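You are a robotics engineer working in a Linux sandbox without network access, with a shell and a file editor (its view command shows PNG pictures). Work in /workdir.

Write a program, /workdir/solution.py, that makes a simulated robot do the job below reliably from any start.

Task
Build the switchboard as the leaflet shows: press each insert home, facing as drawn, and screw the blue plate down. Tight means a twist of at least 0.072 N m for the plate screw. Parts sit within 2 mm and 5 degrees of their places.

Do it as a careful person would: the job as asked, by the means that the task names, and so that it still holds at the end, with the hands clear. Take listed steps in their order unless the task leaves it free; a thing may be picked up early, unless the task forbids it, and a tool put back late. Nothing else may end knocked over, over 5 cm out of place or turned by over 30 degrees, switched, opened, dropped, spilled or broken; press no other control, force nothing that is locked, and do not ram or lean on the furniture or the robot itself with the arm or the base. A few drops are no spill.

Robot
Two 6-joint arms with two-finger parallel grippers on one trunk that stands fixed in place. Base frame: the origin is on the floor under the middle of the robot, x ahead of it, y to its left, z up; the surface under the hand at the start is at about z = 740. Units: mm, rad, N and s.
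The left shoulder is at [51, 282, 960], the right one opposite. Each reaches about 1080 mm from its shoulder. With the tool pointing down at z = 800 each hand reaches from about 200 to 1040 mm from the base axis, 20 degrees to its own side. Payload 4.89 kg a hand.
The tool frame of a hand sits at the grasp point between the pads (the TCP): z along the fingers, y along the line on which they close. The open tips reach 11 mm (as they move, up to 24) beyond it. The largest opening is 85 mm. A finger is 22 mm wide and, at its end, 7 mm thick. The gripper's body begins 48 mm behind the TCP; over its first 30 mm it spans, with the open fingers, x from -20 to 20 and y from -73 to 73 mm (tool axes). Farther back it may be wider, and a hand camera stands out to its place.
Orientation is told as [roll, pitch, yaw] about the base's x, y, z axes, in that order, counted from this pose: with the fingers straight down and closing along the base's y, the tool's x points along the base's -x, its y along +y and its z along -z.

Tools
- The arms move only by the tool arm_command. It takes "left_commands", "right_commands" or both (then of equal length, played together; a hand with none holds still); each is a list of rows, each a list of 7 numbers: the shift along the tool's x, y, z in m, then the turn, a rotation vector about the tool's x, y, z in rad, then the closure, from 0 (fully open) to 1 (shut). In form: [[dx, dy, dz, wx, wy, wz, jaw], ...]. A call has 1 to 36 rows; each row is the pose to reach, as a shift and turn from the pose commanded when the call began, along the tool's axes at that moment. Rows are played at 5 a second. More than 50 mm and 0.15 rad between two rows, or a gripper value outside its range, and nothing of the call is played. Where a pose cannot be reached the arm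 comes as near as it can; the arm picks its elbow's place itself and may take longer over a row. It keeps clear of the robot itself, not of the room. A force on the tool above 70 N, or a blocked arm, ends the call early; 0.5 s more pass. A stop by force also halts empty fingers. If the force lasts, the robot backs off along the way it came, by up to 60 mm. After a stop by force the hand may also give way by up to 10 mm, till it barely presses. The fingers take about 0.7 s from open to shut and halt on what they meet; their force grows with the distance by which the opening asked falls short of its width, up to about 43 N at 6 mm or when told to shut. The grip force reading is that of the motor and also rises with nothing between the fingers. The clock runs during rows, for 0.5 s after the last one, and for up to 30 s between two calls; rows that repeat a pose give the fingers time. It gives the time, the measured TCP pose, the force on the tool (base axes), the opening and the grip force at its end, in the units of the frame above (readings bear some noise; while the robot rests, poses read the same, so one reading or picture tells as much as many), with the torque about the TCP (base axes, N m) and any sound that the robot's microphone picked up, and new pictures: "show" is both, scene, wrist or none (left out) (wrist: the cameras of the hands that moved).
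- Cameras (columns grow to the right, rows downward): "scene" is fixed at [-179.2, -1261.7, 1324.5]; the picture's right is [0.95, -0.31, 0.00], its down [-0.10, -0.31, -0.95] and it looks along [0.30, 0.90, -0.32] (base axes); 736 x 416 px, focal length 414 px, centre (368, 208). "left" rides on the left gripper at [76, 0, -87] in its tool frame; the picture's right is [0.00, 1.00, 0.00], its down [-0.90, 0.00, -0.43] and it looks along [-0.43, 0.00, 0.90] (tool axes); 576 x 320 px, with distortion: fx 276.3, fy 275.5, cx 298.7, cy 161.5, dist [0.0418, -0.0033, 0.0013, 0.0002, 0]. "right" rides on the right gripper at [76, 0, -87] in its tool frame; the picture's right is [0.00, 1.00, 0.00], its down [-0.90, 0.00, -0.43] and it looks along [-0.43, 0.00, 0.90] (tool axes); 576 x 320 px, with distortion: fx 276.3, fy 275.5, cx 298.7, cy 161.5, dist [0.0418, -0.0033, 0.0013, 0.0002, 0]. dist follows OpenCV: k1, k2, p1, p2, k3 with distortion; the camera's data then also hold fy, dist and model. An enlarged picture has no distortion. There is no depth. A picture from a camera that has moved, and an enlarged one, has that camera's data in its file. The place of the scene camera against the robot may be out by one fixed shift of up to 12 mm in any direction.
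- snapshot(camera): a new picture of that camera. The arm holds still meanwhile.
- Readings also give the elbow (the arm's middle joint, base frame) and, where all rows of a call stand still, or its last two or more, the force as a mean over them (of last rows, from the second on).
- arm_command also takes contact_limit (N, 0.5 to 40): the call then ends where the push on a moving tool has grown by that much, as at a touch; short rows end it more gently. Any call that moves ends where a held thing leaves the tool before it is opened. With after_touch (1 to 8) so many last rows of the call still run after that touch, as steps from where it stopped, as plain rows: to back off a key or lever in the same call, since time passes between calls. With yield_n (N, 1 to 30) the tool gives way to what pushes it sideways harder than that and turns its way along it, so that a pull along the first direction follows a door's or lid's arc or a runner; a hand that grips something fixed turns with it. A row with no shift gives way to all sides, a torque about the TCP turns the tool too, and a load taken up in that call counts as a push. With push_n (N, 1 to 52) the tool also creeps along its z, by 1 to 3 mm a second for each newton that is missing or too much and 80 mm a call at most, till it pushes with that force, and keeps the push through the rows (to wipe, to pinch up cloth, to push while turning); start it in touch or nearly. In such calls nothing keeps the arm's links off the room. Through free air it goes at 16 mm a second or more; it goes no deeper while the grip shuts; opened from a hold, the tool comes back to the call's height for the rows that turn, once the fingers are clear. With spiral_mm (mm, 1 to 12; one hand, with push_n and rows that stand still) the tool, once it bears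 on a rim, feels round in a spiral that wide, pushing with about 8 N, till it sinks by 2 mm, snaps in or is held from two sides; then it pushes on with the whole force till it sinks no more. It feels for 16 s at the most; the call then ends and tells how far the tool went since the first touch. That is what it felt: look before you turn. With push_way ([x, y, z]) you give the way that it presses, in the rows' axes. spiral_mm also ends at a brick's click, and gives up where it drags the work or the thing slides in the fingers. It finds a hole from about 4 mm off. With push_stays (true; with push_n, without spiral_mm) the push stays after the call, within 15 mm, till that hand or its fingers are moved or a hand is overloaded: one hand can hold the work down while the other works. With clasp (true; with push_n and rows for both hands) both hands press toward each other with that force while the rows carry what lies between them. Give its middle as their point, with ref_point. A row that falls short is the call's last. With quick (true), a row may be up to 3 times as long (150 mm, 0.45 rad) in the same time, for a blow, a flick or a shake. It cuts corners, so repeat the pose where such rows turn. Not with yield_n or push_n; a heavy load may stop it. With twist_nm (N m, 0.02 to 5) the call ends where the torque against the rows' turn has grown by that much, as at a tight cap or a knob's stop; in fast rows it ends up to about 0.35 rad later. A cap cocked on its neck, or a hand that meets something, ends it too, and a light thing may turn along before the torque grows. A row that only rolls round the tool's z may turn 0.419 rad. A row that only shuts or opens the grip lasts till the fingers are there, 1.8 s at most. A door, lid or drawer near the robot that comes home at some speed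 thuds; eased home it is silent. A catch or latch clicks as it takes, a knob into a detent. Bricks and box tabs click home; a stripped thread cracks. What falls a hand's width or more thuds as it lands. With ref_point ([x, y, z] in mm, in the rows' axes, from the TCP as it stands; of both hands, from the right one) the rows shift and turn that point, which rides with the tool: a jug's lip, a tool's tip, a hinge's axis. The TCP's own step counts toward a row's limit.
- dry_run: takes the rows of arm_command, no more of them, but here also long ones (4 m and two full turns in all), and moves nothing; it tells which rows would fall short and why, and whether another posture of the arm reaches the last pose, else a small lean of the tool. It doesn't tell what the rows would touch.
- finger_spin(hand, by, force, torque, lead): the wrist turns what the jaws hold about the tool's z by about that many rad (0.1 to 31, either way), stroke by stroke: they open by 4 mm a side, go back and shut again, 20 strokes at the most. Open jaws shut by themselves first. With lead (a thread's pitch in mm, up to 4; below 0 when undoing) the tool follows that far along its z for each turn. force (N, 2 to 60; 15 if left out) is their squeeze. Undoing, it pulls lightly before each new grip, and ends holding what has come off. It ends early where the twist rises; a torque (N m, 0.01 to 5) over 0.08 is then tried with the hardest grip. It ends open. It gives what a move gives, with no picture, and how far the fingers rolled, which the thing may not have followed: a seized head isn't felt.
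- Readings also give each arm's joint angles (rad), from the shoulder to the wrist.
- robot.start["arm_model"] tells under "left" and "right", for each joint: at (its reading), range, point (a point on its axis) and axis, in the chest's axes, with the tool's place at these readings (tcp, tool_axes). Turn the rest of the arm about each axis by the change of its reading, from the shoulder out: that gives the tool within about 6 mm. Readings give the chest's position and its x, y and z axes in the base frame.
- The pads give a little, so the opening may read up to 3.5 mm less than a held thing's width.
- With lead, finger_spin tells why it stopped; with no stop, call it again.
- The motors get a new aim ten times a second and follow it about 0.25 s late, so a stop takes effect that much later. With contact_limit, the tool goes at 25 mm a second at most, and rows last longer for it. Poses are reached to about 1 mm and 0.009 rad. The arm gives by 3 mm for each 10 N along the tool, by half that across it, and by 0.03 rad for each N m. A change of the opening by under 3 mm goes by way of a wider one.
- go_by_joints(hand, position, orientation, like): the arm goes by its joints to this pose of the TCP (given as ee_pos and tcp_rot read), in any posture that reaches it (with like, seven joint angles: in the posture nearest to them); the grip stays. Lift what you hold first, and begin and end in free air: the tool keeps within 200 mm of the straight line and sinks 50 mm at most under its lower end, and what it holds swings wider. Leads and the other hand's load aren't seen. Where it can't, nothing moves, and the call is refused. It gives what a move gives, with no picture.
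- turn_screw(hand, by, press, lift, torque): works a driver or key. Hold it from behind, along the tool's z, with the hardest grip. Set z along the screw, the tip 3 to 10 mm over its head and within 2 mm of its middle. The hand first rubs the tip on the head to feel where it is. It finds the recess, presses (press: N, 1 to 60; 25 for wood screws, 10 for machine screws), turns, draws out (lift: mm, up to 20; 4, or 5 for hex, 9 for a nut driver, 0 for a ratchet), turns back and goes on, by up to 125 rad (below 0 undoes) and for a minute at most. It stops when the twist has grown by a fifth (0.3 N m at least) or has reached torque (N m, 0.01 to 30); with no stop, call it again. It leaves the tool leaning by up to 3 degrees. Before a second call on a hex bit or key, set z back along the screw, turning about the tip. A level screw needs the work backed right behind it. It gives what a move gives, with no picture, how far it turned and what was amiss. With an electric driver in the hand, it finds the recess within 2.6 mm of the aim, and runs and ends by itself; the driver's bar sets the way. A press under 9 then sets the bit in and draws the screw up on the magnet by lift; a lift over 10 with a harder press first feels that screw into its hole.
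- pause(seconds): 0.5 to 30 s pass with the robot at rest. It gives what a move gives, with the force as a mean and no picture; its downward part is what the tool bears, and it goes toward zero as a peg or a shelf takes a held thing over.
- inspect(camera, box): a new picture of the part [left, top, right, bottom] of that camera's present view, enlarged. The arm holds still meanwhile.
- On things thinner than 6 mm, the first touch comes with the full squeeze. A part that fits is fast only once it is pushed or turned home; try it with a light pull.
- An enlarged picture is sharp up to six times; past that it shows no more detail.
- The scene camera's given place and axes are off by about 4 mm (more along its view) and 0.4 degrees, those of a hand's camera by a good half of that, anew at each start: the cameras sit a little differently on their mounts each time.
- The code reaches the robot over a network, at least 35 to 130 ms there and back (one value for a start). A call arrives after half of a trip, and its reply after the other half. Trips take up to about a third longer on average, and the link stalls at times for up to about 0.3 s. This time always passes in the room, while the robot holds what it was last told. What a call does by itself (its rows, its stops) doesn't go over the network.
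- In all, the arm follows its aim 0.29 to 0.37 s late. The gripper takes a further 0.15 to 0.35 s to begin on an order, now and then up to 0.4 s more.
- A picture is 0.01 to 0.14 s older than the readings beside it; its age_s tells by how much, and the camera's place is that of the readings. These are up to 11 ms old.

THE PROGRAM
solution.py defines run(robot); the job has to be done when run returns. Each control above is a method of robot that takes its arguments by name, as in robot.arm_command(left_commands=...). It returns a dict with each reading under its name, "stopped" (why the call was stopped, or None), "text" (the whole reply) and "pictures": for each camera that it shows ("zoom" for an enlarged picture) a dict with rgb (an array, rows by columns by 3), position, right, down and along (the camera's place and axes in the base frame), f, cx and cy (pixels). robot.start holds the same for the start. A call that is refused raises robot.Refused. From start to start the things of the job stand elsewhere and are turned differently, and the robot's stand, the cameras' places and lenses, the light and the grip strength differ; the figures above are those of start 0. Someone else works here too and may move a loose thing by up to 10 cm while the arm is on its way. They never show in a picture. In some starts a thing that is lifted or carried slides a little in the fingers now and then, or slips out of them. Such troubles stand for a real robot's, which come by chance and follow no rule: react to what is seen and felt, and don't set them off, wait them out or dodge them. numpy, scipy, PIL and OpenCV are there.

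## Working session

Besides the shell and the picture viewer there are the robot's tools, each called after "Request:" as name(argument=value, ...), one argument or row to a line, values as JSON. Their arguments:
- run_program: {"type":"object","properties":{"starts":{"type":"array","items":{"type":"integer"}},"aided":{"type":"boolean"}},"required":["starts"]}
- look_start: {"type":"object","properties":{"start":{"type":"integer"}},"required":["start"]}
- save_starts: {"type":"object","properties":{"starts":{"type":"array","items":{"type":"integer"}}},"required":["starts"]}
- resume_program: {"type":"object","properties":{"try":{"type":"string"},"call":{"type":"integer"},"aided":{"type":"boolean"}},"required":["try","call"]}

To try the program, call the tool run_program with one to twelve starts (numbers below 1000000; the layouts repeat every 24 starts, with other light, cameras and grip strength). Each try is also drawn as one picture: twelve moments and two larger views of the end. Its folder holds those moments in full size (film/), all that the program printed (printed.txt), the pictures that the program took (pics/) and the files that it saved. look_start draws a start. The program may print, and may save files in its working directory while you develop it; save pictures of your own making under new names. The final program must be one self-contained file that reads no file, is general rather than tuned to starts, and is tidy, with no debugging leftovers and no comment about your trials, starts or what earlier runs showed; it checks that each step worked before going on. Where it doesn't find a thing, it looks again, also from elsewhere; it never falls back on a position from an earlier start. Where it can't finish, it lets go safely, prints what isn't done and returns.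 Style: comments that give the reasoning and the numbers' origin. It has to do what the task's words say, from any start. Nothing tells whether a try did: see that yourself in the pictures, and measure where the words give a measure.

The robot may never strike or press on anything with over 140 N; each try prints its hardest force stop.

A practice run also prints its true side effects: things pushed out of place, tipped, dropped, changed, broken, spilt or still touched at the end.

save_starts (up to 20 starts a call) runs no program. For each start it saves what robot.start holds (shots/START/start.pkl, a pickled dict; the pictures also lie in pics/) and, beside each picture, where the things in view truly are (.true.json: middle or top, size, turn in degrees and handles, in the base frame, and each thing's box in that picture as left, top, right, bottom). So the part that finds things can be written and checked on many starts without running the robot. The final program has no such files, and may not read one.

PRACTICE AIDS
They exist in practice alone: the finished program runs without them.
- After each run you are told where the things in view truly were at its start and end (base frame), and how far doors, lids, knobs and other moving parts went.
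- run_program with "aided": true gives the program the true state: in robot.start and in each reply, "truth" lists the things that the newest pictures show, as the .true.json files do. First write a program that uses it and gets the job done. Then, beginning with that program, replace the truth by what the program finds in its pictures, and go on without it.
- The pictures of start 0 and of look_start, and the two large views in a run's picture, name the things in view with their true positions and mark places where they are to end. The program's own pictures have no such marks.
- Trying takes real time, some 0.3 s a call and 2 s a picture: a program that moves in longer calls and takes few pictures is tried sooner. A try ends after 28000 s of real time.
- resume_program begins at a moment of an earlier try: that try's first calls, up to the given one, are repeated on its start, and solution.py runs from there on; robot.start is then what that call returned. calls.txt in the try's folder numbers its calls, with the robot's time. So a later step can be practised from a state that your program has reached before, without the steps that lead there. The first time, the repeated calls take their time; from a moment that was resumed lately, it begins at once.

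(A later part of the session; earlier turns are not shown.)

```bash
cd /workdir && wc -l src/*.py && cat src/10_basics.py src/20_shapes.py
```

```text
    69 src/10_basics.py
   290 src/20_shapes.py
   208 src/30_vision.py
   252 src/35_search.py
    72 src/37_bench.py
   274 src/40_arm.py
   271 src/42_place.py
   207 src/45_plan.py
   503 src/50_job.py
  2146 total
"""Builds the switchboard of the leaflet: twelve inserts, the blue plate and its four screws.

Units are mm, rad, N and s.  A pose is a 4 x 4 matrix.  A thing's own frame has its origin in
the middle of its underside, z up, and y toward the side that the leaflet draws at the top.
"""
import collections
import functools
import itertools
import math

import cv2
import numpy as np
from scipy.ndimage import gaussian_filter1d
from scipy.optimize import least_squares
from scipy.spatial.transform import Rotation

TABLE = 740.0                                   # height of the bench, as the task gives it
UP = np.array([0.0, 0.0, 1.0])


# ------------------------------------------------------------------------------------ poses

def shift(x=0.0, y=0.0, z=0.0):
    pose = np.eye(4)
    pose[:3, 3] = x, y, z
    return pose


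def turn(x=0.0, y=0.0, z=0.0):
    """The turn by a rotation vector."""
    pose = np.eye(4)
    pose[:3, :3] = cv2.Rodrigues(np.array([x, y, z], float))[0]
    return pose


def inverse(pose):
    return np.linalg.inv(pose)


def carry(pose, points):
    return np.asarray(points, float) @ pose[:3, :3].T + pose[:3, 3]


def rotation_of(pose):
    return Rotation.from_matrix(pose[:3, :3]).as_rotvec()


def yaw_of(pose):
    return math.atan2(-pose[0, 1], pose[1, 1])


def wrap(angle):
    return (angle + math.pi) % (2 * math.pi) - math.pi


def norm(vector):
    return float(np.linalg.norm(vector))


def gap(a, b):
    """Distance and angle between two poses."""
    return norm(a[:3, 3] - b[:3, 3]), norm(rotation_of(inverse(a) @ b))


def on_table(x, y, yaw=0.0):
    return shift(x, y, TABLE) @ turn(z=yaw)


DOWN = np.diag([-1.0, 1.0, -1.0, 1.0])          # the tool with roll, pitch and yaw at 0


# ----------------------------------------------------------------------------------- shapes

# Colours as a camera shows them, as a share of the bare bench's colour.
BENCH = (1.0, 1.0, 1.0)
CREAM = (1.07, 1.06, 1.02)
WHITE = (1.07, 1.07, 1.08)
BLACK = (0.27, 0.26, 0.28)
HOLE = (0.2, 0.19, 0.19)
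GREY = (0.46, 0.46, 0.52)
STEEL = (0.55, 0.55, 0.57)
RED = (0.9, 0.35, 0.35)
GREEN = (0.35, 0.79, 0.42)
BLUE = (0.42, 0.52, 0.88)
SKY = (0.39, 0.72, 0.98)
WOOD = (0.64, 0.44, 0.35)
BRASS = (1.1, 0.9, 0.4)
ORANGE = (1.3, 0.72, 0.45)
SHAFT = (1.3, 1.3, 1.3)
SIDE_LIGHT = 0.69                               # an upright face against one that looks up


class Shape:
    """A thing as coloured blocks and upright rods, with points along their edges."""

    def __init__(self, name, size, spacing=2.5, facings=1):
        self.name, self.size = name, np.array(size, float)
        self.spacing = spacing                  # between edge points
        self.facings = facings                  # 2 if it looks the same after half a turn
        self.blocks, self.rods = np.zeros((0, 9)), np.zeros((0, 8))
        self.points, self.tangents = np.zeros((0, 3)), np.zeros((0, 3))

    def add_edge(self, points, tangents):
        self.points = np.vstack([self.points, points])
        self.tangents = np.vstack([self.tangents, np.broadcast_to(tangents, points.shape)])

    def block(self, x, y, width, length, bottom, top, colour, edges=True):
        low = np.array([x - width / 2, y - length / 2, bottom])
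        high = np.array([x + width / 2, y + length / 2, top])
        self.blocks = np.vstack([self.blocks, [*low, *high, *colour]])
        flat = top - bottom < 0.5               # a print has one outline, not two
        for axis in range((2 if flat else 3) if edges else 0):
            count = max(4 if flat else 1, round((high - low)[axis] / self.spacing))
            ends = [(low[k],) if k == axis else (top,) if flat and k == 2 else (low[k], high[k])
                    for k in range(3)]
            for start in itertools.product(*ends):
                steps = (np.arange(count) + 0.5) / count * (high - low)[axis]
                self.add_edge(start + np.outer(steps, np.eye(3)[axis]), np.eye(3)[axis])
        return self

    def rod(self, x, y, radius, bottom, top, colour):
        self.rods = np.vstack([self.rods, [x, y, radius, bottom, top, *colour]])
        angle = np.linspace(0, 2 * math.pi, max(12, round(7 * radius / self.spacing)), False)
        c, s = np.cos(angle), np.sin(angle)
        for z in (top,) if top - bottom < 0.5 else (bottom, top):
            self.add_edge(np.c_[x + radius * c, y + radius * s, z + 0 * c], np.c_[-s, c, 0 * c])
        return self

    def merge(self, part, offset):
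        """Takes in another shape, shifted by offset."""
        x, y, z = offset
        self.blocks = np.vstack([self.blocks, part.blocks + [x, y, z, x, y, z, 0, 0, 0]])
        self.rods = np.vstack([self.rods, part.rods + [x, y, 0, z, z, 0, 0, 0]])
        self.add_edge(part.points + offset, part.tangents)

    def boxes(self):
        """The lowest and the highest corner of each block and rod."""
        return np.reshape([*self.blocks[:, :6], *([x - r, y - r, low, x + r, y + r, top]
                                                  for x, y, r, low, top in self.rods[:, :5])],
                          (-1, 2, 3))

    def outline(self, eye):
        """Edge points and their directions, with the flanks of the rods as seen from eye."""
        points, tangents = [self.points], [self.tangents]
        for x, y, radius, bottom, top in self.rods[:, :5]:
            distance = math.hypot(eye[0] - x, eye[1] - y)
            if top - bottom > 2 and distance > 2 * radius:
                z = np.arange(bottom + 0.8, top - 0.5, self.spacing / 2)
                for side in (-1, 1):
                    a = math.atan2(eye[1] - y, eye[0] - x) + side * math.acos(radius / distance)
                    points.append(np.outer(z, UP) + [x + radius * math.cos(a),
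                                                     y + radius * math.sin(a), 0])
                    tangents.append(np.tile(UP, (len(z), 1)))
        return np.vstack(points), np.vstack(tangents)

    def cast(self, eye, rays, up):
        """How far each ray (own frame) goes till it meets the thing, and the colour there."""
        rays = np.where(abs(rays) < 1e-9, 1e-9, rays)
        depths, lights = [], []
        if len(self.blocks):
            enter, leave, rise = -np.inf, np.inf, 0.0
            for axis in range(3):
                a = (self.blocks[:, axis] - eye[axis]) / rays[:, axis, None]
                b = (self.blocks[:, axis + 3] - eye[axis]) / rays[:, axis, None]
                near = np.minimum(a, b)
                rise = np.where(near > enter, -np.sign(rays[:, axis, None]) * up[axis], rise)
                enter, leave = np.maximum(enter, near), np.minimum(leave, np.maximum(a, b))
            depths.append(np.where((enter < leave) & (enter > 0), enter, np.inf))
            lights.append(rise)
        if len(self.rods):
            x, y, radius, bottom, top = self.rods[:, :5].T
            dx, dy, dz = rays.T[:, :, None]
            level = dx * dx + dy * dy
            abreast = ((x - eye[0]) * dx + (y - eye[1]) * dy) / level
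            inside = abreast ** 2 - ((x - eye[0]) ** 2 + (y - eye[1]) ** 2 - radius ** 2) / level
            half = np.sqrt(np.maximum(inside, 0))
            a, b = (bottom - eye[2]) / dz, (top - eye[2]) / dz
            enter = np.maximum(abreast - half, np.minimum(a, b))
            leave = np.minimum(abreast + half, np.maximum(a, b))
            depths.append(np.where((enter < leave) & (enter > 0), enter, np.inf))
            lights.append(np.where(enter > abreast - half, -np.sign(dz) * up[2], 0.0))
        depths, lights = np.hstack(depths), np.hstack(lights)
        first, index = depths.argmin(1), np.arange(len(rays))
        light = SIDE_LIGHT + (1 - SIDE_LIGHT) * np.clip(lights[index, first], 0, 1)
        colours = np.vstack([self.blocks[:, 6:], self.rods[:, 5:]])
        return depths[index, first], colours[first] * light[:, None]


def middle(shape, pose):
    return carry(pose, [0, 0, shape.size[2] / 2])


def corners(shape, pose):
    half = shape.size / 2
    return carry(pose, list(itertools.product((-half[0], half[0]), (-half[1], half[1]),
                                              (0, shape.size[2]))))


# All sizes below were measured in enlarged pictures taken from several sides.
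WIDE, NARROW = 44.6, 21.6                       # an insert's footprint: WIDE long, either across
FOOT, CAP = 14.0, 30.0                          # tops of its dark foot and of its cap
PRINT = 0.002                                   # thickness given to a print or a painted hole


def insert_shape(name, width, height, colour, facings=1):
    shape = Shape(name, (width, WIDE, height), facings=facings)
    shape.block(0, 0, width, WIDE, 0, FOOT, BLACK)
    return shape.block(0, 0, width, WIDE, FOOT, CAP, colour) if colour else shape


def socket_shape():
    shape = insert_shape("socket", WIDE, CAP, CREAM)
    for x, y, radius in (0, 10.8, 3.8), (-9.4, -9.5, 2.85), (9.4, -9.5, 2.85):
        shape.rod(x, y, radius, CAP, CAP + PRINT, HOLE)
    return shape


def regulator_shape():
    shape = insert_shape("regulator", WIDE, 39, CREAM).rod(0, 0, 11.2, CAP, 39, GREY)
    return shape.block(0, 5.6, 3.0, 10.0, 39, 39 + PRINT, WHITE)


def switch_shape(name, colour, mark):
    # The rocker slopes, so only the top of its raised end is modelled, for the mark.
    shape = insert_shape(name, NARROW, 34, colour)
    shape.block(0, 12, 18, 12, 33, 33.2, colour, False)
    return shape.block(0, 13, 12, 5, 33.2, 33.2 + PRINT, mark)


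def lamp_shape():
    return insert_shape("pilot lamp", NARROW, 32, CREAM, 2).block(0, 0, 13, 26, CAP, 31.6, GREEN)


def outlet_shape():
    shape = insert_shape("charging outlet", NARROW, CAP, BLACK, 2)
    for y in -10, 10:
        shape.block(0, y, 14, 6.5, CAP, CAP + PRINT, WHITE)
        shape.block(0, y, 12.4, 4.8, CAP, CAP + 2 * PRINT, BLACK, False)
        shape.block(0, y, 11, 2, CAP, CAP + 3 * PRINT, BLUE, False)
    return shape


FUSE_FLOOR = 18.0                               # the floor of the fuse base's pocket


def fuse_base_shape():
    shape = insert_shape("fuse base", NARROW, CAP, None, 2)
    shape.block(0, 0, NARROW, WIDE, FOOT, FUSE_FLOOR, CREAM)
    shape.block(0, 0, 15, 33, FUSE_FLOOR, FUSE_FLOOR + PRINT, np.multiply(CREAM, 0.64), False)
    for side in -1, 1:
        shape.block(side * 9.1, 0, 3.4, WIDE, FUSE_FLOOR, CAP, CREAM)
        shape.block(0, side * 19.35, NARROW, 5.9, FUSE_FLOOR, CAP, CREAM)
    return shape


def bridge_shape():
    shape = Shape("fuse bridge", (14, 32, 24), 2.0, 2).block(0, 0, 13.8, 31.8, 0, 24, WHITE)
    return shape.block(0, 0, 5, 26, 24, 24 + PRINT, BLUE)


SHANK, HEAD = 16.0, 4.3                         # lengths of an M5 plate screw


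def screw_shape():
    shape = Shape("screw", (9, 9, SHANK + HEAD), 1.2)      # its head mirrors the bench
    shape.rod(0, 0, 2.4, 0.9, SHANK, STEEL).rod(0, 0, 4.5, SHANK, SHANK + HEAD - 0.8, BENCH)
    shape.rod(0, 0, 3.7, SHANK + HEAD - 0.4, SHANK + HEAD, WHITE)
    return shape.rod(0, 0, 2.85, SHANK + HEAD, SHANK + HEAD + PRINT, STEEL)


BIT = 15.7                                      # the length of the screwdriver's black tip


def driver_shape():
    """The screwdriver, standing on its tip.  Its bright shaft mirrors whatever is round it."""
    shape, bottom = Shape("screwdriver", (33, 33, 206), 3.0), 0.0
    for top, radius, colour in (
            (1.0, 1.0, BLACK), (2.0, 1.8, BLACK), (BIT, 2.6, BLACK), (45, 2.9, SHAFT),
            (75, 2.9, SHAFT), (102.5, 2.9, SHAFT), (105, 9.5, ORANGE), (127, 12.8, ORANGE),
            (133, 13.1, BLACK), (139, 14.4, BLACK), (147, 15.6, BLACK), (190, 16.5, BLACK),
            (198, 15.8, ORANGE), (203, 12.0, ORANGE), (206, 6.5, ORANGE)):
        shape.rod(0, 0, radius, bottom, top, colour)
        bottom = top
    return shape


RIM, FLOOR, BAY_TOP = 34.0, 14.0, 25.0          # heights in the base: frame, bay floor, bay walls
ROW = 34.0                                      # the two rows lie at y = +ROW and -ROW
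WIDE_BAYS = [(x, ROW) for x in (-78, -26, 26, 78)]
NARROW_BAYS = [(x, -ROW) for x in range(-87, 88, 29)]
HOLES = [(-114, -66), (114, 66), (114, -66), (-114, 66)]        # crosswise, as one tightens them


def base_shape():
    shape = Shape("base", (244, 148, RIM), 5.0)
    shape.block(0, 0, 212, 122, 0, FLOOR, BLACK, False)
    for side in -1, 1:
        shape.block(0, side * 67.5, 244, 13, 0, RIM, WOOD)
        shape.block(side * 114, 0, 16, 148, 0, RIM, WOOD)
    for x, y in HOLES:
        shape.rod(x, y, 2.4, RIM, RIM + PRINT, HOLE)
    for bays, width in (WIDE_BAYS, WIDE), (NARROW_BAYS, NARROW):
        row = bays[0][1]
        for side in -1, 1:
            for x, _ in bays:
                shape.block(x, row + side * 11, width, 3.9, FLOOR, FLOOR + PRINT, BRASS)
            shape.block(0, row + side * 24, 204, 3, FLOOR, BAY_TOP, BLACK, False)
        pitch = bays[1][0] - bays[0][0]
        for x in np.arange(len(bays) + 1) * pitch + bays[0][0] - pitch / 2:
            shape.block(x, row, pitch - width - 0.6, 45, FLOOR, BAY_TOP - 1, BLACK, False)
    return shape


SHEET, RIB, RIB_TOP = 3.0, 7.0, 12.0            # the plate's thickness; its rib's width and top


def plate_shape():
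    shape = Shape("plate", (244, 148, RIB_TOP), 5.0)
    shape.block(0, 0, 240, 21.6, 0, SHEET, SKY).block(0, 0, 150, RIB, SHEET, RIB_TOP, SKY)
    for side in -1, 1:
        shape.block(0, side * 65.6, 244, 16.8, 0, SHEET, SKY)
    for bays, window in (WIDE_BAYS, 46.4), (NARROW_BAYS, 23.4):
        sides = [-122] + [x + k * window / 2 for x, _ in bays for k in (-1, 1)] + [122]
        for left, right in zip(sides[::2], sides[1::2]):
            shape.block((left + right) / 2, bays[0][1], right - left, 68, 0, SHEET, SKY)
    for x, y in HOLES:
        shape.rod(x, y, 2.9, SHEET, SHEET + PRINT, (0.6, 0.6, 0.6))
    return shape


SOCKET, REGULATOR, FUSE_BASE = socket_shape(), regulator_shape(), fuse_base_shape()
MAIN_SWITCH = switch_shape("main switch", RED, WHITE)
SWITCH = switch_shape("cream switch", CREAM, RED)
LAMP, OUTLET, BRIDGE, SCREW = lamp_shape(), outlet_shape(), bridge_shape(), screw_shape()
BASE, PLATE, DRIVER = base_shape(), plate_shape(), driver_shape()

# The leaflet's steps 2 to 6 in their order: each insert with its seat in the base's frame.
INSERTS = [(shape, shift(*bay, FLOOR)) for shape, bay in zip(
    [SOCKET, SOCKET, SOCKET, REGULATOR,
     FUSE_BASE, MAIN_SWITCH, SWITCH, SWITCH, SWITCH, LAMP, OUTLET], WIDE_BAYS + NARROW_BAYS)]
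INSERTS.append((BRIDGE, shift(*NARROW_BAYS[0], FLOOR + FUSE_FLOOR)))


def tip_depth(opening):
    """How far the finger tips reach beyond the TCP (felt on the bench at these openings)."""
    return float(np.interp(opening, [0, 13, 25, 42, 55, 68, 85],
                           [23.9, 24.2, 24.0, 22.2, 19.8, 16.8, 10.9]))


def finger_shape(opening):
    """The fingers and their links in the tool's frame, for what they hide in a picture."""
    shape, tip = Shape("fingers", (40, 240, 0)), tip_depth(opening)
    # Each piece: from and to (back from the tip), its width, and how far it stands out.
    for front, back, width, out in ((-0.5, 20, 23, 8), (20, 38, 24, 15), (38, 55, 28, 31),
                                    (55, 80, 40, 33)):
        for side in -1, 1:
            shape.block(0, side * (opening + out - 1) / 2, width, out + 1, tip - back,
                        tip - front, BLACK, False)
    return shape
```

```bash
cd /workdir && cat src/35_search.py src/37_bench.py
```

```text
# ----------------------------------------------------------------------------------- search

def bench_colour(rgb):
    """The bare bench's colour at each pixel: the smoothed mean of the bright, plain pixels."""
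    small = cv2.resize(rgb, None, fx=0.25, fy=0.25, interpolation=cv2.INTER_AREA)
    light = small.min(2)
    field = np.median(small[light >= 0.7 * np.percentile(light, 90)], 0)
    for spread in 0.3, 0.2:
        ratio = np.log((small + 1) / (field + 1))
        plain = (abs(ratio.mean(2)) < spread) & (np.ptp(ratio, axis=2) < 0.08)
        weight = plain.astype(np.float32)
        field = ((cv2.GaussianBlur(small * weight[..., None], (0, 0), 12) + 0.01 * field)
                 / (cv2.GaussianBlur(weight, (0, 0), 12)[..., None] + 0.01))
    return cv2.resize(field.astype(np.float32), rgb.shape[1::-1]) + 1


def tones(colours):
    """Colours in units where 1 is a plain difference: 35 % in brightness, or 15 % in hue."""
    logs = np.log(np.asarray(colours, np.float32) + 0.15)
    light = logs.mean(-1, keepdims=True)
    return (logs - light) / 0.15 + light / 0.6


def mismatch(seen, meant):
    """From 0 for like tones up to 1, so that no odd pixel outweighs the others.  Blur and glare
    pale a strong colour, so it may be off by 0.4 of its own distance from the bench's."""
    off, strength = seen - meant, meant - PLAIN
    square = np.einsum("...k,...k", off, off)
    return square / (square + 1 + 0.16 * np.einsum("...k,...k", strength, strength))


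PLAIN = tones(BENCH)
FAR = 1e4                                       # the depth where nothing known is in the way


class Evidence:
    """What a view shows beyond the things whose places are known."""

    def __init__(self, view, scene):
        self.view, self.eye = view, view.camera[:3, 3]
        pixels = np.mgrid[0.5:view.height:2, 0.5:view.width:2].transpose(1, 2, 0)[..., ::-1]
        rays = view.rays(pixels.reshape(-1, 2))
        depth, colour, hand = (
            cv2.resize(layer.reshape(*pixels.shape[:2], -1).astype(np.float32),
                       (view.width, view.height), interpolation=cv2.INTER_NEAREST)
            for layer in (*render(scene, self.eye, rays), render(view.blinds, self.eye, rays)[0]))
        # The hand is drawn only roughly, so it is taken to hide 6 px more all round.
        self.depth = np.minimum(depth, cv2.erode(np.minimum(hand, FAR), np.ones((13, 13))))
        tone = tones(view.rgb / bench_colour(view.rgb))
        colour = cv2.GaussianBlur(colour, (0, 0), 1.0)
        # What is known may lie in a soft shadow, and be 2 px off.
        shaded = tones(0.8 * colour)
        self.odd = np.min([mismatch(tone, tones(colour))]
                          + [mismatch(tone, np.roll(shaded, step, (0, 1)))
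                             for step in ((0, 0), (2, 0), (-2, 0), (0, 2), (0, -2))], 0)
        self.news = (tone - tones(colour)) * np.where(depth < FAR, self.odd ** 2, 1)[..., None]
        self.layers = np.dstack([tone, self.odd])

    def read(self, layer, points, within=5.0):
        """A layer's values at points of the room, and which points nothing known hides."""
        pixels = self.view.pixels(points).astype(np.float32)
        depth = cv2.remap(self.depth, pixels, None, cv2.INTER_NEAREST)
        distance = np.sqrt(np.einsum("...k,...k", points - self.eye, points - self.eye))
        return (cv2.remap(layer, pixels, None, cv2.INTER_LINEAR),
                (depth > distance - within) & self.view.inside(pixels))


def grid_of(low, high, step, level):
    y, x = np.mgrid[low[1]:high[1] + step / 2:step, low[0]:high[0] + step / 2:step]
    return np.dstack([x, y, np.full(x.shape, level)])


def scan(evidence, shape, way, low, high, count, allowed=lambda spots: True):
    """Tries a shape, resting that way, at every place and heading between low and high.

    The views are laid over each other at the height of its top, and compared with the shape
    drawn likewise.  Gives the best poses, each with its correlation.
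    """
    box = corners(shape, way)
    step, level = min(shape.size.max() / 24, 4.0), box[:, 2].max()
    if is_round(shape):                         # it has no flat top that would show
        step, level = max(step, 1.2), box[:, 2].mean()
    pad = math.ceil((np.linalg.norm(box[:, :2], axis=1).max() + 7) / step)
    margin = np.full(2, pad * step)
    spots = grid_of(-margin, margin, step, level)
    drawn = 0
    for angle in np.arange(6) * math.pi / 3:
        eye = np.append(180 * heading(angle), level + 360)
        rays = (spots - eye).reshape(-1, 3)
        colour = render([(shape, way)], eye, rays / np.linalg.norm(rays, axis=1)[:, None])[1]
        drawn += tones(cv2.GaussianBlur(colour.reshape(spots.shape), (0, 0), 0.8)) / 6
    window = (abs(spots[..., :2]) < box[:, :2].max(0) + 6).all(2).astype(np.float32)

    spots = grid_of(low - margin, high + margin, step, level)
    picture, seen = np.zeros(spots.shape, np.float32), np.zeros(spots.shape[:2], np.float32)
    for item in evidence:
        news, free = item.read(item.news, spots)
        weight = free * (400 / np.linalg.norm(spots - item.eye, axis=2)) ** 4    # near is sharp
        picture += weight[..., None] * news
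        seen += weight
    picture /= seen[..., None] + 0.05
    layers = [*cv2.split(picture), (picture ** 2).sum(2)]

    facings = shape.facings if abs(way[2, 2]) > 0.9 else 1
    yaws = np.arange(0, 2 * math.pi / facings, min(math.pi / 18, 12 / shape.size.max()))
    scores = []
    for yaw in yaws[:1] if shape is SCREW and way[2, 2] > 0.9 else yaws:
        spin = cv2.getRotationMatrix2D((pad, pad), -math.degrees(yaw), 1)
        mask, model = (cv2.warpAffine(layer, spin, window.shape, borderMode=cv2.BORDER_REPLICATE)
                       for layer in (window, drawn))
        mask /= mask.sum()
        model -= np.tensordot(mask, model, 2)
        *means, square = (cv2.matchTemplate(layer, mask, cv2.TM_CCORR) for layer in layers)
        shared = cv2.matchTemplate(picture, model * mask[..., None], cv2.TM_CCORR)
        scores.append(2 * shared / (square - sum(mean ** 2 for mean in means)
                                    + (mask[..., None] * model ** 2).sum()))
    best, found = np.max(scores, 0) * allowed(spots[pad:-pad, pad:-pad]), []
    while len(found) < count and best.max() > 0.25:
        i, j = np.unravel_index(best.argmax(), best.shape)
        yaw = yaws[np.argmax([score[i, j] for score in scores])]
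        found.append((shift(*spots[i + pad, j + pad, :2]) @ turn(z=yaw) @ way, best[i, j]))
        cv2.circle(best, (int(j), int(i)), round(0.45 * shape.size.max() / step), 0, -1)
    return found


@functools.lru_cache(None)
def samples(shape):
    """Patches of a shape's surface: places, normals, tones when level and upright, and areas."""
    step = math.sqrt(shape.size @ np.roll(shape.size, 1)) / 18          # about 650 patches
    centre, rows = shape.size * UP / 2, []
    for axis, side in itertools.product(range(3), (-1, 1)):
        normal, u, v = np.roll(np.diag(shape.size), -axis, 0)
        normal = side * normal / shape.size[axis]
        counts = np.array([max(2, round(norm(edge) / step)) for edge in (u, v)])
        shares = (np.array(list(np.ndindex(*counts))) + 0.5) / counts - 0.5
        eye = centre + 1e5 * normal
        rays = (centre + shares @ [u, v] - eye) / 1e5
        depths, colours = shape.cast(eye, rays, normal)
        rows += [[*(eye + ray * depth), *normal, *tones(colour), *tones(colour * SIDE_LIGHT),
                  norm(u) * norm(v) / counts.prod()]
                 for ray, depth, colour in zip(rays, depths, colours) if depth < np.inf]
    rows = np.array(rows, np.float32)
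    # Small marks tell the shapes apart, so a rare colour counts for more.
    _, colour, count = np.unique(rows[:, 6:9], axis=0, return_inverse=True, return_counts=True)
    rows[:, 12] *= np.minimum(np.sqrt(count.max() / count), 4)[colour.ravel()]
    return np.split(rows, [3, 6, 9, 12], 1)


def gains(evidence, shape, poses):
    """For many poses: how much of what is odd in the views the shape's patches would explain."""
    points, normals, level, upright, area = samples(shape)
    poses = poses.astype(np.float32)
    spots = points @ poses[:, :3, :3].transpose(0, 2, 1) + poses[:, None, :3, 3]
    meant = upright + np.clip(poses[:, 2, :3] @ normals.T, 0, 1)[..., None] * (level - upright)
    total = 0
    for item in evidence:
        layers, free = item.read(item.layers, spots, 3.0)
        sight = np.einsum("nk,nkj->nj", item.eye - poses[:, :3, 3], poses[:, :3, :3])
        facing = np.maximum(sight @ normals.T, 0) / np.linalg.norm(sight, axis=1)[:, None]
        total += ((layers[..., 3] - mismatch(layers[..., :3], meant)) * facing * free) @ area[:, 0]
    return total


def breed(evidence, shape, spots, chance):
    """Finds a thing that may lie anyhow on others, near one of the spots.

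    Of many random poses the best ones, no two alike, are kept and varied ever less.
    """
    size, centre = shape.size.max(), shift(z=shape.size[2] / 2)
    ways = np.array(resting(shape)) @ centre
    poses = ways[chance.integers(len(ways), size=3000)]
    spin = Rotation.from_rotvec(np.outer(chance.uniform(-math.pi, math.pi, len(poses)), UP))
    poses[:, :3, :3] = spin.as_matrix() @ poses[:, :3, :3]
    poses[:, :3, 3] += spots[chance.integers(len(spots), size=len(poses))]
    for vary, count in zip(np.geomspace(1, 0.08, 12), np.geomspace(50, 5, 12)):
        noise = vary * chance.normal(size=(len(poses), 6))
        noise[::30] = 0
        poses[:, :3, 3] += noise[:, :3] * size / 8
        noise[:, 3:] *= min(0.3, 15 / size)
        poses[:, :3, :3] = Rotation.from_rotvec(noise[:, 3:]).as_matrix() @ poses[:, :3, :3]
        rest, best = poses[np.argsort(-gains(evidence, shape, poses @ inverse(centre)))], []
        while len(rest) and len(best) < count:
            best.append(rest[0])
            rest = rest[(np.linalg.norm((rest - rest[0])[:, :3, 3], axis=1) > size / 3)
                        | (np.einsum("nij,ij->n", rest[:, :3, :3], rest[0, :3, :3]) < 2.6)]
        poses = np.repeat(best, 30, 0)
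    return list(best @ inverse(centre))


def is_flat(shape):
    return shape.size[0] == BASE.size[0]


def is_round(shape):
    return not len(shape.blocks)


def resting(shape):
    """The ways that a shape can rest on a level face, over the origin; first the usual one."""
    if is_flat(shape):
        return [np.eye(4)]
    if shape is DRIVER:                         # on its handle, the tip toward x and a little down
        return [shift(z=12.0) @ turn(y=0.06 - math.pi / 2) @ shift(z=-shape.size[2] / 2)]
    if shape is SCREW:                          # it lies on the rims of its head and of its tip
        return [np.eye(4), shift(z=3.7) @ turn(y=math.pi / 2 - 0.15) @ shift(z=-shape.size[2] / 2)]
    size = np.minimum(shape.size, [99, 99, CAP])
    turns = [np.eye(4), turn(y=math.pi / 2), turn(x=math.pi / 2), turn(y=math.pi)]
    return [shift(z=abs(way[2, :3]) @ size / 2) @ way @ shift(z=-size[2] / 2) for way in turns]


def twins(shape, pose):
    """The pose, and those in which the shape fills the same room but shows other marks."""
    if is_round(shape):
        return [pose]
    count = (4 if shape.size[0] == shape.size[1] else 2) // shape.facings
    poses = [pose @ turn(z=2 * math.pi * k / count) for k in range(count)]
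    if pose[2, 2] < 0.7:
        poses += [pose @ shift(z=min(shape.size[2], CAP)) @ turn(y=math.pi) for pose in poses]
    return poses


def tilt_of(pose):
    return math.acos(np.clip(pose[2, 2], -1, 1))


def is_level(shape, pose):
    """Whether a pose is one of those in which a thing rests on the bench itself."""
    return any(abs(way[2, 3] + TABLE - pose[2, 3]) < 5 and abs(way[2, 2] - pose[2, 2]) < 1e-6
               for way in resting(shape))


def leeway(shape, pose, loose=False):
    """How far a thing may be off its pose.  One view tells the distance of a small thing only
    to 2 mm, so its height and tilt are kept unless it is to be fitted loose."""
    spin = 0.0 if shape is SCREW and tilt_of(pose) < 0.1 else 1.0
    if loose:
        return 30, 30, 6, 0.2, 0.2, spin
    return 30, 30, 0.7 if is_flat(shape) else 0.05, 0, 0, spin


def recognise(views, shape, pose, others, reach):
    """Fits a shape near a pose, in all the ways that it may face.  Gives pose and grade."""
    views = [view for view in views if view.inside(view.pixels(middle(shape, pose)))]
    loose = len(views) > 1 and (shape is DRIVER or not is_level(shape, pose))
    freedom = leeway(shape, pose, loose)
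    swing = freedom[5] * min(0.2, 2 * reach / shape.size.max())
    judge = mildly if shape is SCREW else strictly
    return max((fit(views, shape, sweep(views, shape, twin, reach, swing, others), freedom,
                    (4, 2.5, 1.2, 0.6)[not loose:], others, judge=judge)
                for twin in twins(shape, pose)), key=lambda result: result[1])


# ---------------------------------------------------------------------------- the bench's map

def disc(radius):
    return cv2.getStructuringElement(cv2.MORPH_ELLIPSE, (2 * round(radius) + 1,) * 2)


class Bench:
    """A map of the bench: where it is bare, and how high what else stands there may be."""

    CELL, LOW, HIGH = 2.0, np.array([100.0, -1000.0]), np.array([1500.0, 1000.0])
    SMALL, TALL = 28.0, 275.0                   # heights taken for small things, and for a leaflet

    def __init__(self):
        self.grid = grid_of(self.LOW, self.HIGH, self.CELL, TABLE)
        self.bare = np.zeros(self.grid.shape[:2], np.uint8)
        self.open = self.bare == 0              # where there is mostly bare bench near by
        self.clutter = np.full(self.bare.shape, TABLE, np.float32)

    def cells(self, points):
        return np.rint((points[..., :2] - self.LOW) / self.CELL).astype(np.int32)

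    def under(self, layer, points):
        cells = self.cells(points).clip(0, np.array(layer.shape[::-1]) - 1)
        return layer[cells[..., 1], cells[..., 0]]

    def grown(self, layer, by):
        """The layer spread by that many mm; below 0 it shrinks."""
        return (cv2.dilate if by > 0 else cv2.erode)(layer, disc(abs(by) / self.CELL))

    def heights(self, scene):
        """The height of the known things in each cell."""
        pieces = [carry(pose, list(itertools.product(*box.T)))
                  for shape, pose in scene for box in shape.boxes()]
        layer = np.full(self.bare.shape, TABLE, np.float32)
        for piece in sorted(pieces, key=lambda piece: piece[:, 2].max()):
            cv2.fillConvexPoly(layer, cv2.convexHull(self.cells(piece)), piece[:, 2].max())
        return layer

    def learn(self, evidence, scene):
        """Takes as bare what most views show so; the known things are kept apart."""
        plain, seen = np.zeros((2, *self.bare.shape))
        for item in evidence:
            odd, free = item.read(cv2.dilate(item.odd, disc(1)), self.grid)
            plain += free & (odd < 0.4)
            seen += free
        known = self.grown((self.heights(scene) > TABLE).astype(np.uint8), 12)
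        taken, mixed = (plain <= seen / 2) * (1 - known), (plain < seen) * (1 - known)
        # White paper looks like the bench, but its print shifts from view to view.  So what is
        # odd in any view is joined over gaps of 50 mm; if 110 mm across, it is a large thing.
        joined = self.grown(self.grown(taken | mixed, 25), -25) * (1 - known)
        large = self.grown(self.grown(joined, -55), 80) * joined
        self.bare = 1 - (taken | large)
        self.open = (cv2.blur(np.float32(taken), (20, 20)) < 0.3) & (self.grown(large, -40) == 0)
        # A mat or the floor is odd in all views.  Other large things at the back are taken for
        # leaflets, which have a blank rim 25 mm wide and lean back at 70 degrees.
        flat = self.grown(self.grown((plain == 0) * (seen > 0) * (1 - known), -40), 70)
        upright = self.grown(self.grown(joined * (1 - flat), -50), 75) * joined * (1 - flat)
        upright = self.grown(self.grown(upright, 60), -35)
        columns = np.nonzero(known)[1]
        upright[:, :round(columns.mean())] = 0
        upright[:, columns.max() + round(150 / self.CELL):] = 1         # there may be a wall
        upright *= np.cumsum(known[:, ::-1], 1)[:, ::-1] == 0           # none before a part
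        rise = 2.75 * self.CELL * np.cumsum(np.maximum.accumulate(upright, 1), 1)
        self.clutter = TABLE + np.clip(rise, self.SMALL * (1 - self.bare), self.TALL)

    def free_spots(self, scene, room):
        """Places with at least that much bare bench all round, 40 mm apart, and their room."""
        free = self.bare * (np.maximum(self.heights(scene), self.clutter) <= TABLE)
        space = cv2.distanceTransform(free, cv2.DIST_L2, 5)[::20, ::20] * self.CELL
        return self.grid[::20, ::20][space > room], space[space > room]
```

```bash
cd /workdir && cat src/40_arm.py
```

```text
# -------------------------------------------------------------------------------------- arms

class Trouble(Exception):
    """A step did not work out; the text says what was seen or felt."""


def heading(angle):
    return np.array([math.cos(angle), math.sin(angle)])


def leaning(lean):
    """The turn that makes the fingers point that way off straight down; its length is the angle."""
    return turn(lean[1], -lean[0], 0)


def tool_pose(point, yaw, lean=(0.0, 0.0)):
    return shift(*point) @ leaning(lean) @ turn(z=yaw) @ DOWN


def lean_of(pose):
    level = pose[:2, 2]
    return level * math.atan2(norm(level), -pose[2, 2]) / max(norm(level), 1e-9)


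@functools.lru_cache(None)
def hand_points(opening):
    """Points all over the hand, in the tool's frame; closer together toward the finger tips."""
    body = [[-20, -73, -78, 20, 73, -48], [-42, -45, -190, 42, 45, -78],
            [20, -45, -125, 102, 45, -72]]     # the task's figures; last, the camera
    points = []
    for box in [*finger_shape(opening).blocks[:, :6], *body]:
        low, high = np.reshape(box, (2, 3))
        step = np.interp(tip_depth(opening) - high[2], [0, 70], [4, 22])
        counts = np.ceil((high - low) / step).astype(int)
        shares = np.array(list(np.ndindex(*counts + 1))) / counts
        points.append(low + (high - low) * shares[(shares % 1 == 0).any(1)])
    return np.vstack(points)


class Arm:
    """One arm with its gripper and camera."""

    STRIDE, SWING = 45.0, 0.14                  # of a row; the robot takes 50 mm and 0.15 rad
    JOINT = 50 * np.array([[*heading(k * math.pi / 4), -0.7] for k in range(8)] + [[0, 0, -1.1]])

    def __init__(self, robot, side):
        self.robot, self.side = robot, side
        model = robot.start["arm_model"][side]
        point, axis = np.array(model["point"]), np.array(model["axis"])
        self.foot = point[0] + robot.start["chest position"]
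        # Lengths from the robot's own model: upper arm and forearm, the wrist's sideways
        # offset, its short link, and the way from its middle to the TCP.
        links = [point[3] - point[1], point[4] - point[3]]
        self.span = sum(norm(link - axis[1] * (link @ axis[1])) for link in links)
        self.offset = (point[6] - point[0]) @ axis[1]
        self.link = abs((point[6] - point[4]) @ axis[5])
        self.hand = abs((model["tcp"] - point[5]) @ axis[6])
        self.roll_limit = model["range"][6][1]
        sign = np.sign(self.foot[1])            # parked, it is out of the other arm's way
        self.parked = tool_pose([400, 700 * sign, TABLE + 340], 0.6 * sign)

        self.bias = np.zeros(3)                 # added to its readings, see calibrate
        self.fix = np.eye(4)                    # from the camera's stated place to its true one
        self.asked = 85.0                       # the opening asked of the fingers
        self.load = self.held = None            # the thing held, and its pose in the tool's frame
        self.width = 0.0                        # its width between the pads
        self.read(robot.start)
        picture = robot.start["pictures"][side]
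        self.lens = picture["f"], np.array([picture["cx"], picture["cy"]])
        self.frame = np.array(picture["rgb"].shape[1::-1])
        self.mount = inverse(self.pose) @ camera_pose(picture)

    def read(self, reply):
        self.pose = shift(*self.bias + reply[self.side + "_ee_pos"])
        self.pose[:3, :3] = (Rotation.from_euler("xyz", reply[self.side + "_tcp_rot"]).as_matrix()
                             @ DOWN[:3, :3])
        self.opening = reply[self.side + "_gripper_width"]
        self.force = np.array(reply[self.side + "_ft_force"])
        self.stopped, self.text = reply["stopped"] or "", reply["text"]

    # ---- reach

    def bearing(self, point):
        return math.atan2(point[1] - self.foot[1], point[0] - self.foot[0])

    def posture(self, pose):
        """For a pose of the tool: the length that the arm has to spare, its bearing, the roll of
        its wrist, and the places of the wrist's three joints."""
        wrist = carry(pose, [0, 0, -self.hand])
        sideways = self.offset / max(norm((wrist - self.foot)[:2]), abs(self.offset))
        bearing = self.bearing(wrist) - math.asin(sideways)
        (x, y, z), (c, s) = pose[:3, 2], heading(bearing)
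        link = np.array([-z * c, -z * s, x * c + y * s])
        link /= max(norm(link), 1e-9)
        bend = wrist - self.link * link
        end = bend - self.offset * np.array([-s, c, 0])
        roll = math.atan2(-link @ pose[:3, 1], -link @ pose[:3, 0])
        return self.span - norm(end - self.foot), bearing, roll, np.array([wrist, bend, end])

    def reaches(self, pose, spare=6.0):
        """With under 6 mm to spare the elbow is within 0.25 rad of straight.  Within 200 mm of
        the arm's foot the wrist would meet the robot's body."""
        left, _, roll, joints = self.posture(pose)
        return (left > spare and abs(roll) < self.roll_limit - 0.06
                and norm((joints[1] - self.foot)[:2]) > 200)

    def drawn_in(self, pose):
        """The pose, moved toward the arm's foot as far as it is beyond reach."""
        for _ in range(6):
            left, bearing, _, _ = self.posture(pose)
            pose = shift(*min(left - 2, 0) * heading(bearing)) @ pose
        return pose

    def body(self, pose, opening):
        """Points on the hand and under the wrist's joints."""
        joints = self.posture(pose)[3][:, None] + self.JOINT
        return np.vstack([carry(pose, hand_points(round(opening))), *joints])

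    def angles(self, pose):
        """Yaw and lean of a pose; the yaw is counted the way that the wrist can go."""
        lean = lean_of(pose)
        yaw = yaw_of(leaning(-lean) @ pose)
        _, bearing, roll, _ = self.posture(pose)
        return bearing + roll + wrap(yaw - bearing - roll), lean

    # ---- moves

    def play(self, poses, openings=None, **options):
        """Plays poses as rows.  They count from where the tool is, so misses do not add up."""
        back, rows = inverse(self.pose), []
        for pose, self.asked in zip(poses, openings or [self.asked] * len(poses)):
            step = back @ pose
            rows.append([*map(float, step[:3, 3] / 1000), *map(float, rotation_of(step)),
                         float(np.clip(1 - self.asked / 85, 0, 1))])
        try:
            self.read(self.robot.arm_command(**{self.side + "_commands": rows}, **options))
        except self.robot.Refused as refusal:
            raise Trouble(f"a move was refused ({refusal})") from refusal
        if self.load:
            self.load.pose = self.pose @ self.held
            if "left the tool" in self.stopped or self.opening < self.width / 2:
                self.load = None
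                raise Trouble("it left the fingers")

    def path(self, start, goal, stride=STRIDE):
        (yaw0, lean0), (yaw1, lean1) = self.angles(start), self.angles(goal)
        count = max(1, math.ceil(max(gap(start, goal)[0] / stride,
                                     (abs(yaw1 - yaw0) + norm(lean1 - lean0)) / self.SWING)))
        return [tool_pose(start[:3, 3] + k * (goal - start)[:3, 3], yaw0 + k * (yaw1 - yaw0),
                          lean0 + k * (lean1 - lean0)) for k in np.arange(1, count + 1) / count]

    def move(self, *goals, stride=STRIDE, rest=1, **options):
        """Goes through the goals in straight lines, then rests for some rows."""
        poses = [pose for a, b in zip((self.pose, *goals), goals)
                 for pose in self.path(a, b, stride)] + [goals[-1]] * rest
        while poses:
            poses[:1] = self.path(self.pose, poses[0], self.STRIDE + 4)
            # A call turns by less than half a turn, where a rotation vector would flip over.
            count = 1
            while count < min(36, len(poses)) and gap(self.pose, poses[count])[1] < 2.6:
                count += 1
            self.play(poses[:count], **options)
            if self.stopped or gap(self.pose, poses[count - 1])[0] > 15:
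                raise Trouble(f"the {self.side} arm stopped short ({self.stopped})")
            del poses[:count]

    def creep(self, goal):
        """A slow move near things, which ends at a touch."""
        self.move(goal, stride=5.0, contact_limit=8.0)

    def rise(self, height):
        self.move(self.drawn_in(shift(z=height) @ self.pose), stride=15.0)

    def servo(self, goal, within, swing, tries=6):
        """A move misses by up to 1 mm, at the TCP or at the foot of the load.  Short ones take
        that out; they overshoot, hence 0.7."""
        foot = self.held[:3, 3] if self.load else np.zeros(3)
        for _ in range(tries):
            way, spin = carry(goal - self.pose, foot), rotation_of(goal @ inverse(self.pose))
            if norm(way[:2]) < within and abs(way[2]) < 0.7 and abs(spin[2]) < swing:
                break
            change = np.append(0.7 * way, np.clip(spin * [0.3, 0.3, 0.7], -0.08, 0.08))
            self.play([nudged(self.pose, change, np.eye(3), carry(self.pose, foot))] * 2)

    def press(self, force, poses, **options):
        """Creeps straight down till it bears with that force, and keeps it through the poses."""
        self.play(poses, push_n=force, push_way=list(map(float, -self.pose[2, :3])), **options)

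    def push(self, force, rows, **options):
        self.press(force, [self.pose] * rows, **options)

    def ease(self):
        """Takes a push off.  The arm has given 0.3 mm for each newton."""
        self.play([shift(z=0.3 * max(self.force[2] - 1, 0)) @ self.pose] * 2)

    def grip(self, opening):
        self.play([self.pose] * 3, [opening] * 3)

    def hold(self, pose):
        """Takes the load to be at that pose."""
        self.held, self.load.pose = inverse(self.pose) @ pose, pose

    def release(self, play):
        """Takes the push off, then opens by play."""
        self.ease()
        self.load = None
        self.grip(self.width + play)

    # ---- camera

    def aim(self, point, bearing, slant, distance):
        """The tool's pose that has the camera see point from that distance, along a line with
        that bearing and slant from straight down.  The point is 0.1 rad off the picture's
        middle, away from the fingers."""
        own_slant = math.acos(self.mount[2, 2])
        line = np.append(math.sin(slant) * heading(bearing), -math.cos(slant))
        pose = tool_pose(point - distance * line, bearing,
                         (slant + 0.1 - own_slant) * heading(bearing))
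        return pose @ shift(*-self.mount[:3, 3])

    def look(self, points=None, margin=6.0):
        """An enlarged picture that holds the points, or the whole view; it has no distortion."""
        box = [0, 0, *self.frame]
        if points is not None:
            local = carry(inverse(self.pose @ self.mount @ self.fix), points)
            pixels = self.lens[1] + self.lens[0] * local[:, :2] / np.maximum(local[:, 2:], 20)
            edge = margin * self.lens[0] / max(local[:, 2].mean(), 20)
            low = np.clip(pixels.min(0) - edge, 0, self.frame - 20)
            high = np.clip(pixels.max(0) + edge, low + 20, self.frame)
            box = [*low, *high]
        reply = self.robot.inspect(camera=self.side, box=[int(value) for value in box])
        in_hand = [(finger_shape(self.opening), np.eye(4))]
        if self.load and points is None:
            in_hand.append((self.load.shape, self.held))
        return self.place(View(reply["pictures"]["zoom"], in_hand))

    def place(self, view):
        stated = shift(*self.bias) @ view.stated
        return view.place(stated @ self.fix, stated @ inverse(self.mount))

    def calibrate(self, views, pose):
        """Finds the camera's true place on the hand from views of the base from all round.

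        Gives the base's pose as this arm measures it.
        """
        # The task gives the mount's error as about 2.5 mm and 0.004 rad, more along the view.
        freedom = np.array([20, 20, 3, 0, 0, 0.2, 4, 4, 8, 0.005, 0.005, 0.005, 0.3])
        change = np.zeros(len(freedom))
        guesses = [sweep([view], BASE, pose, 12, 0.05) for view in views]

        def unpack(change):
            change = change * freedom
            self.fix = shift(*change[6:9]) @ turn(*change[9:12])
            for view in views:
                self.place(view)
            return nudged(pose, change, np.eye(3), pose[:3, 3])

        def misses(change):
            moved, blur = unpack(change), change[12] * freedom[12]
            return np.concatenate([edge.weight * (edge.misses(moved) - blur) for edge in edges]
                                  + [0.5 * change])

        for reach in 4.0, 2.0, 1.0:
            edges = [Edges(view, BASE, guess).match(reach) for view, guess in zip(views, guesses)]
            change = least_squares(misses, change, loss="soft_l1", f_scale=0.3, max_nfev=25).x
            guesses = [unpack(change)] * len(views)
        return guesses[0]

    def agree(self, measured, agreed):
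        """Shifts the readings, so that both arms tell the same place for one point."""
        self.bias = self.bias + agreed - measured
        self.pose = shift(*agreed - measured) @ self.pose
```

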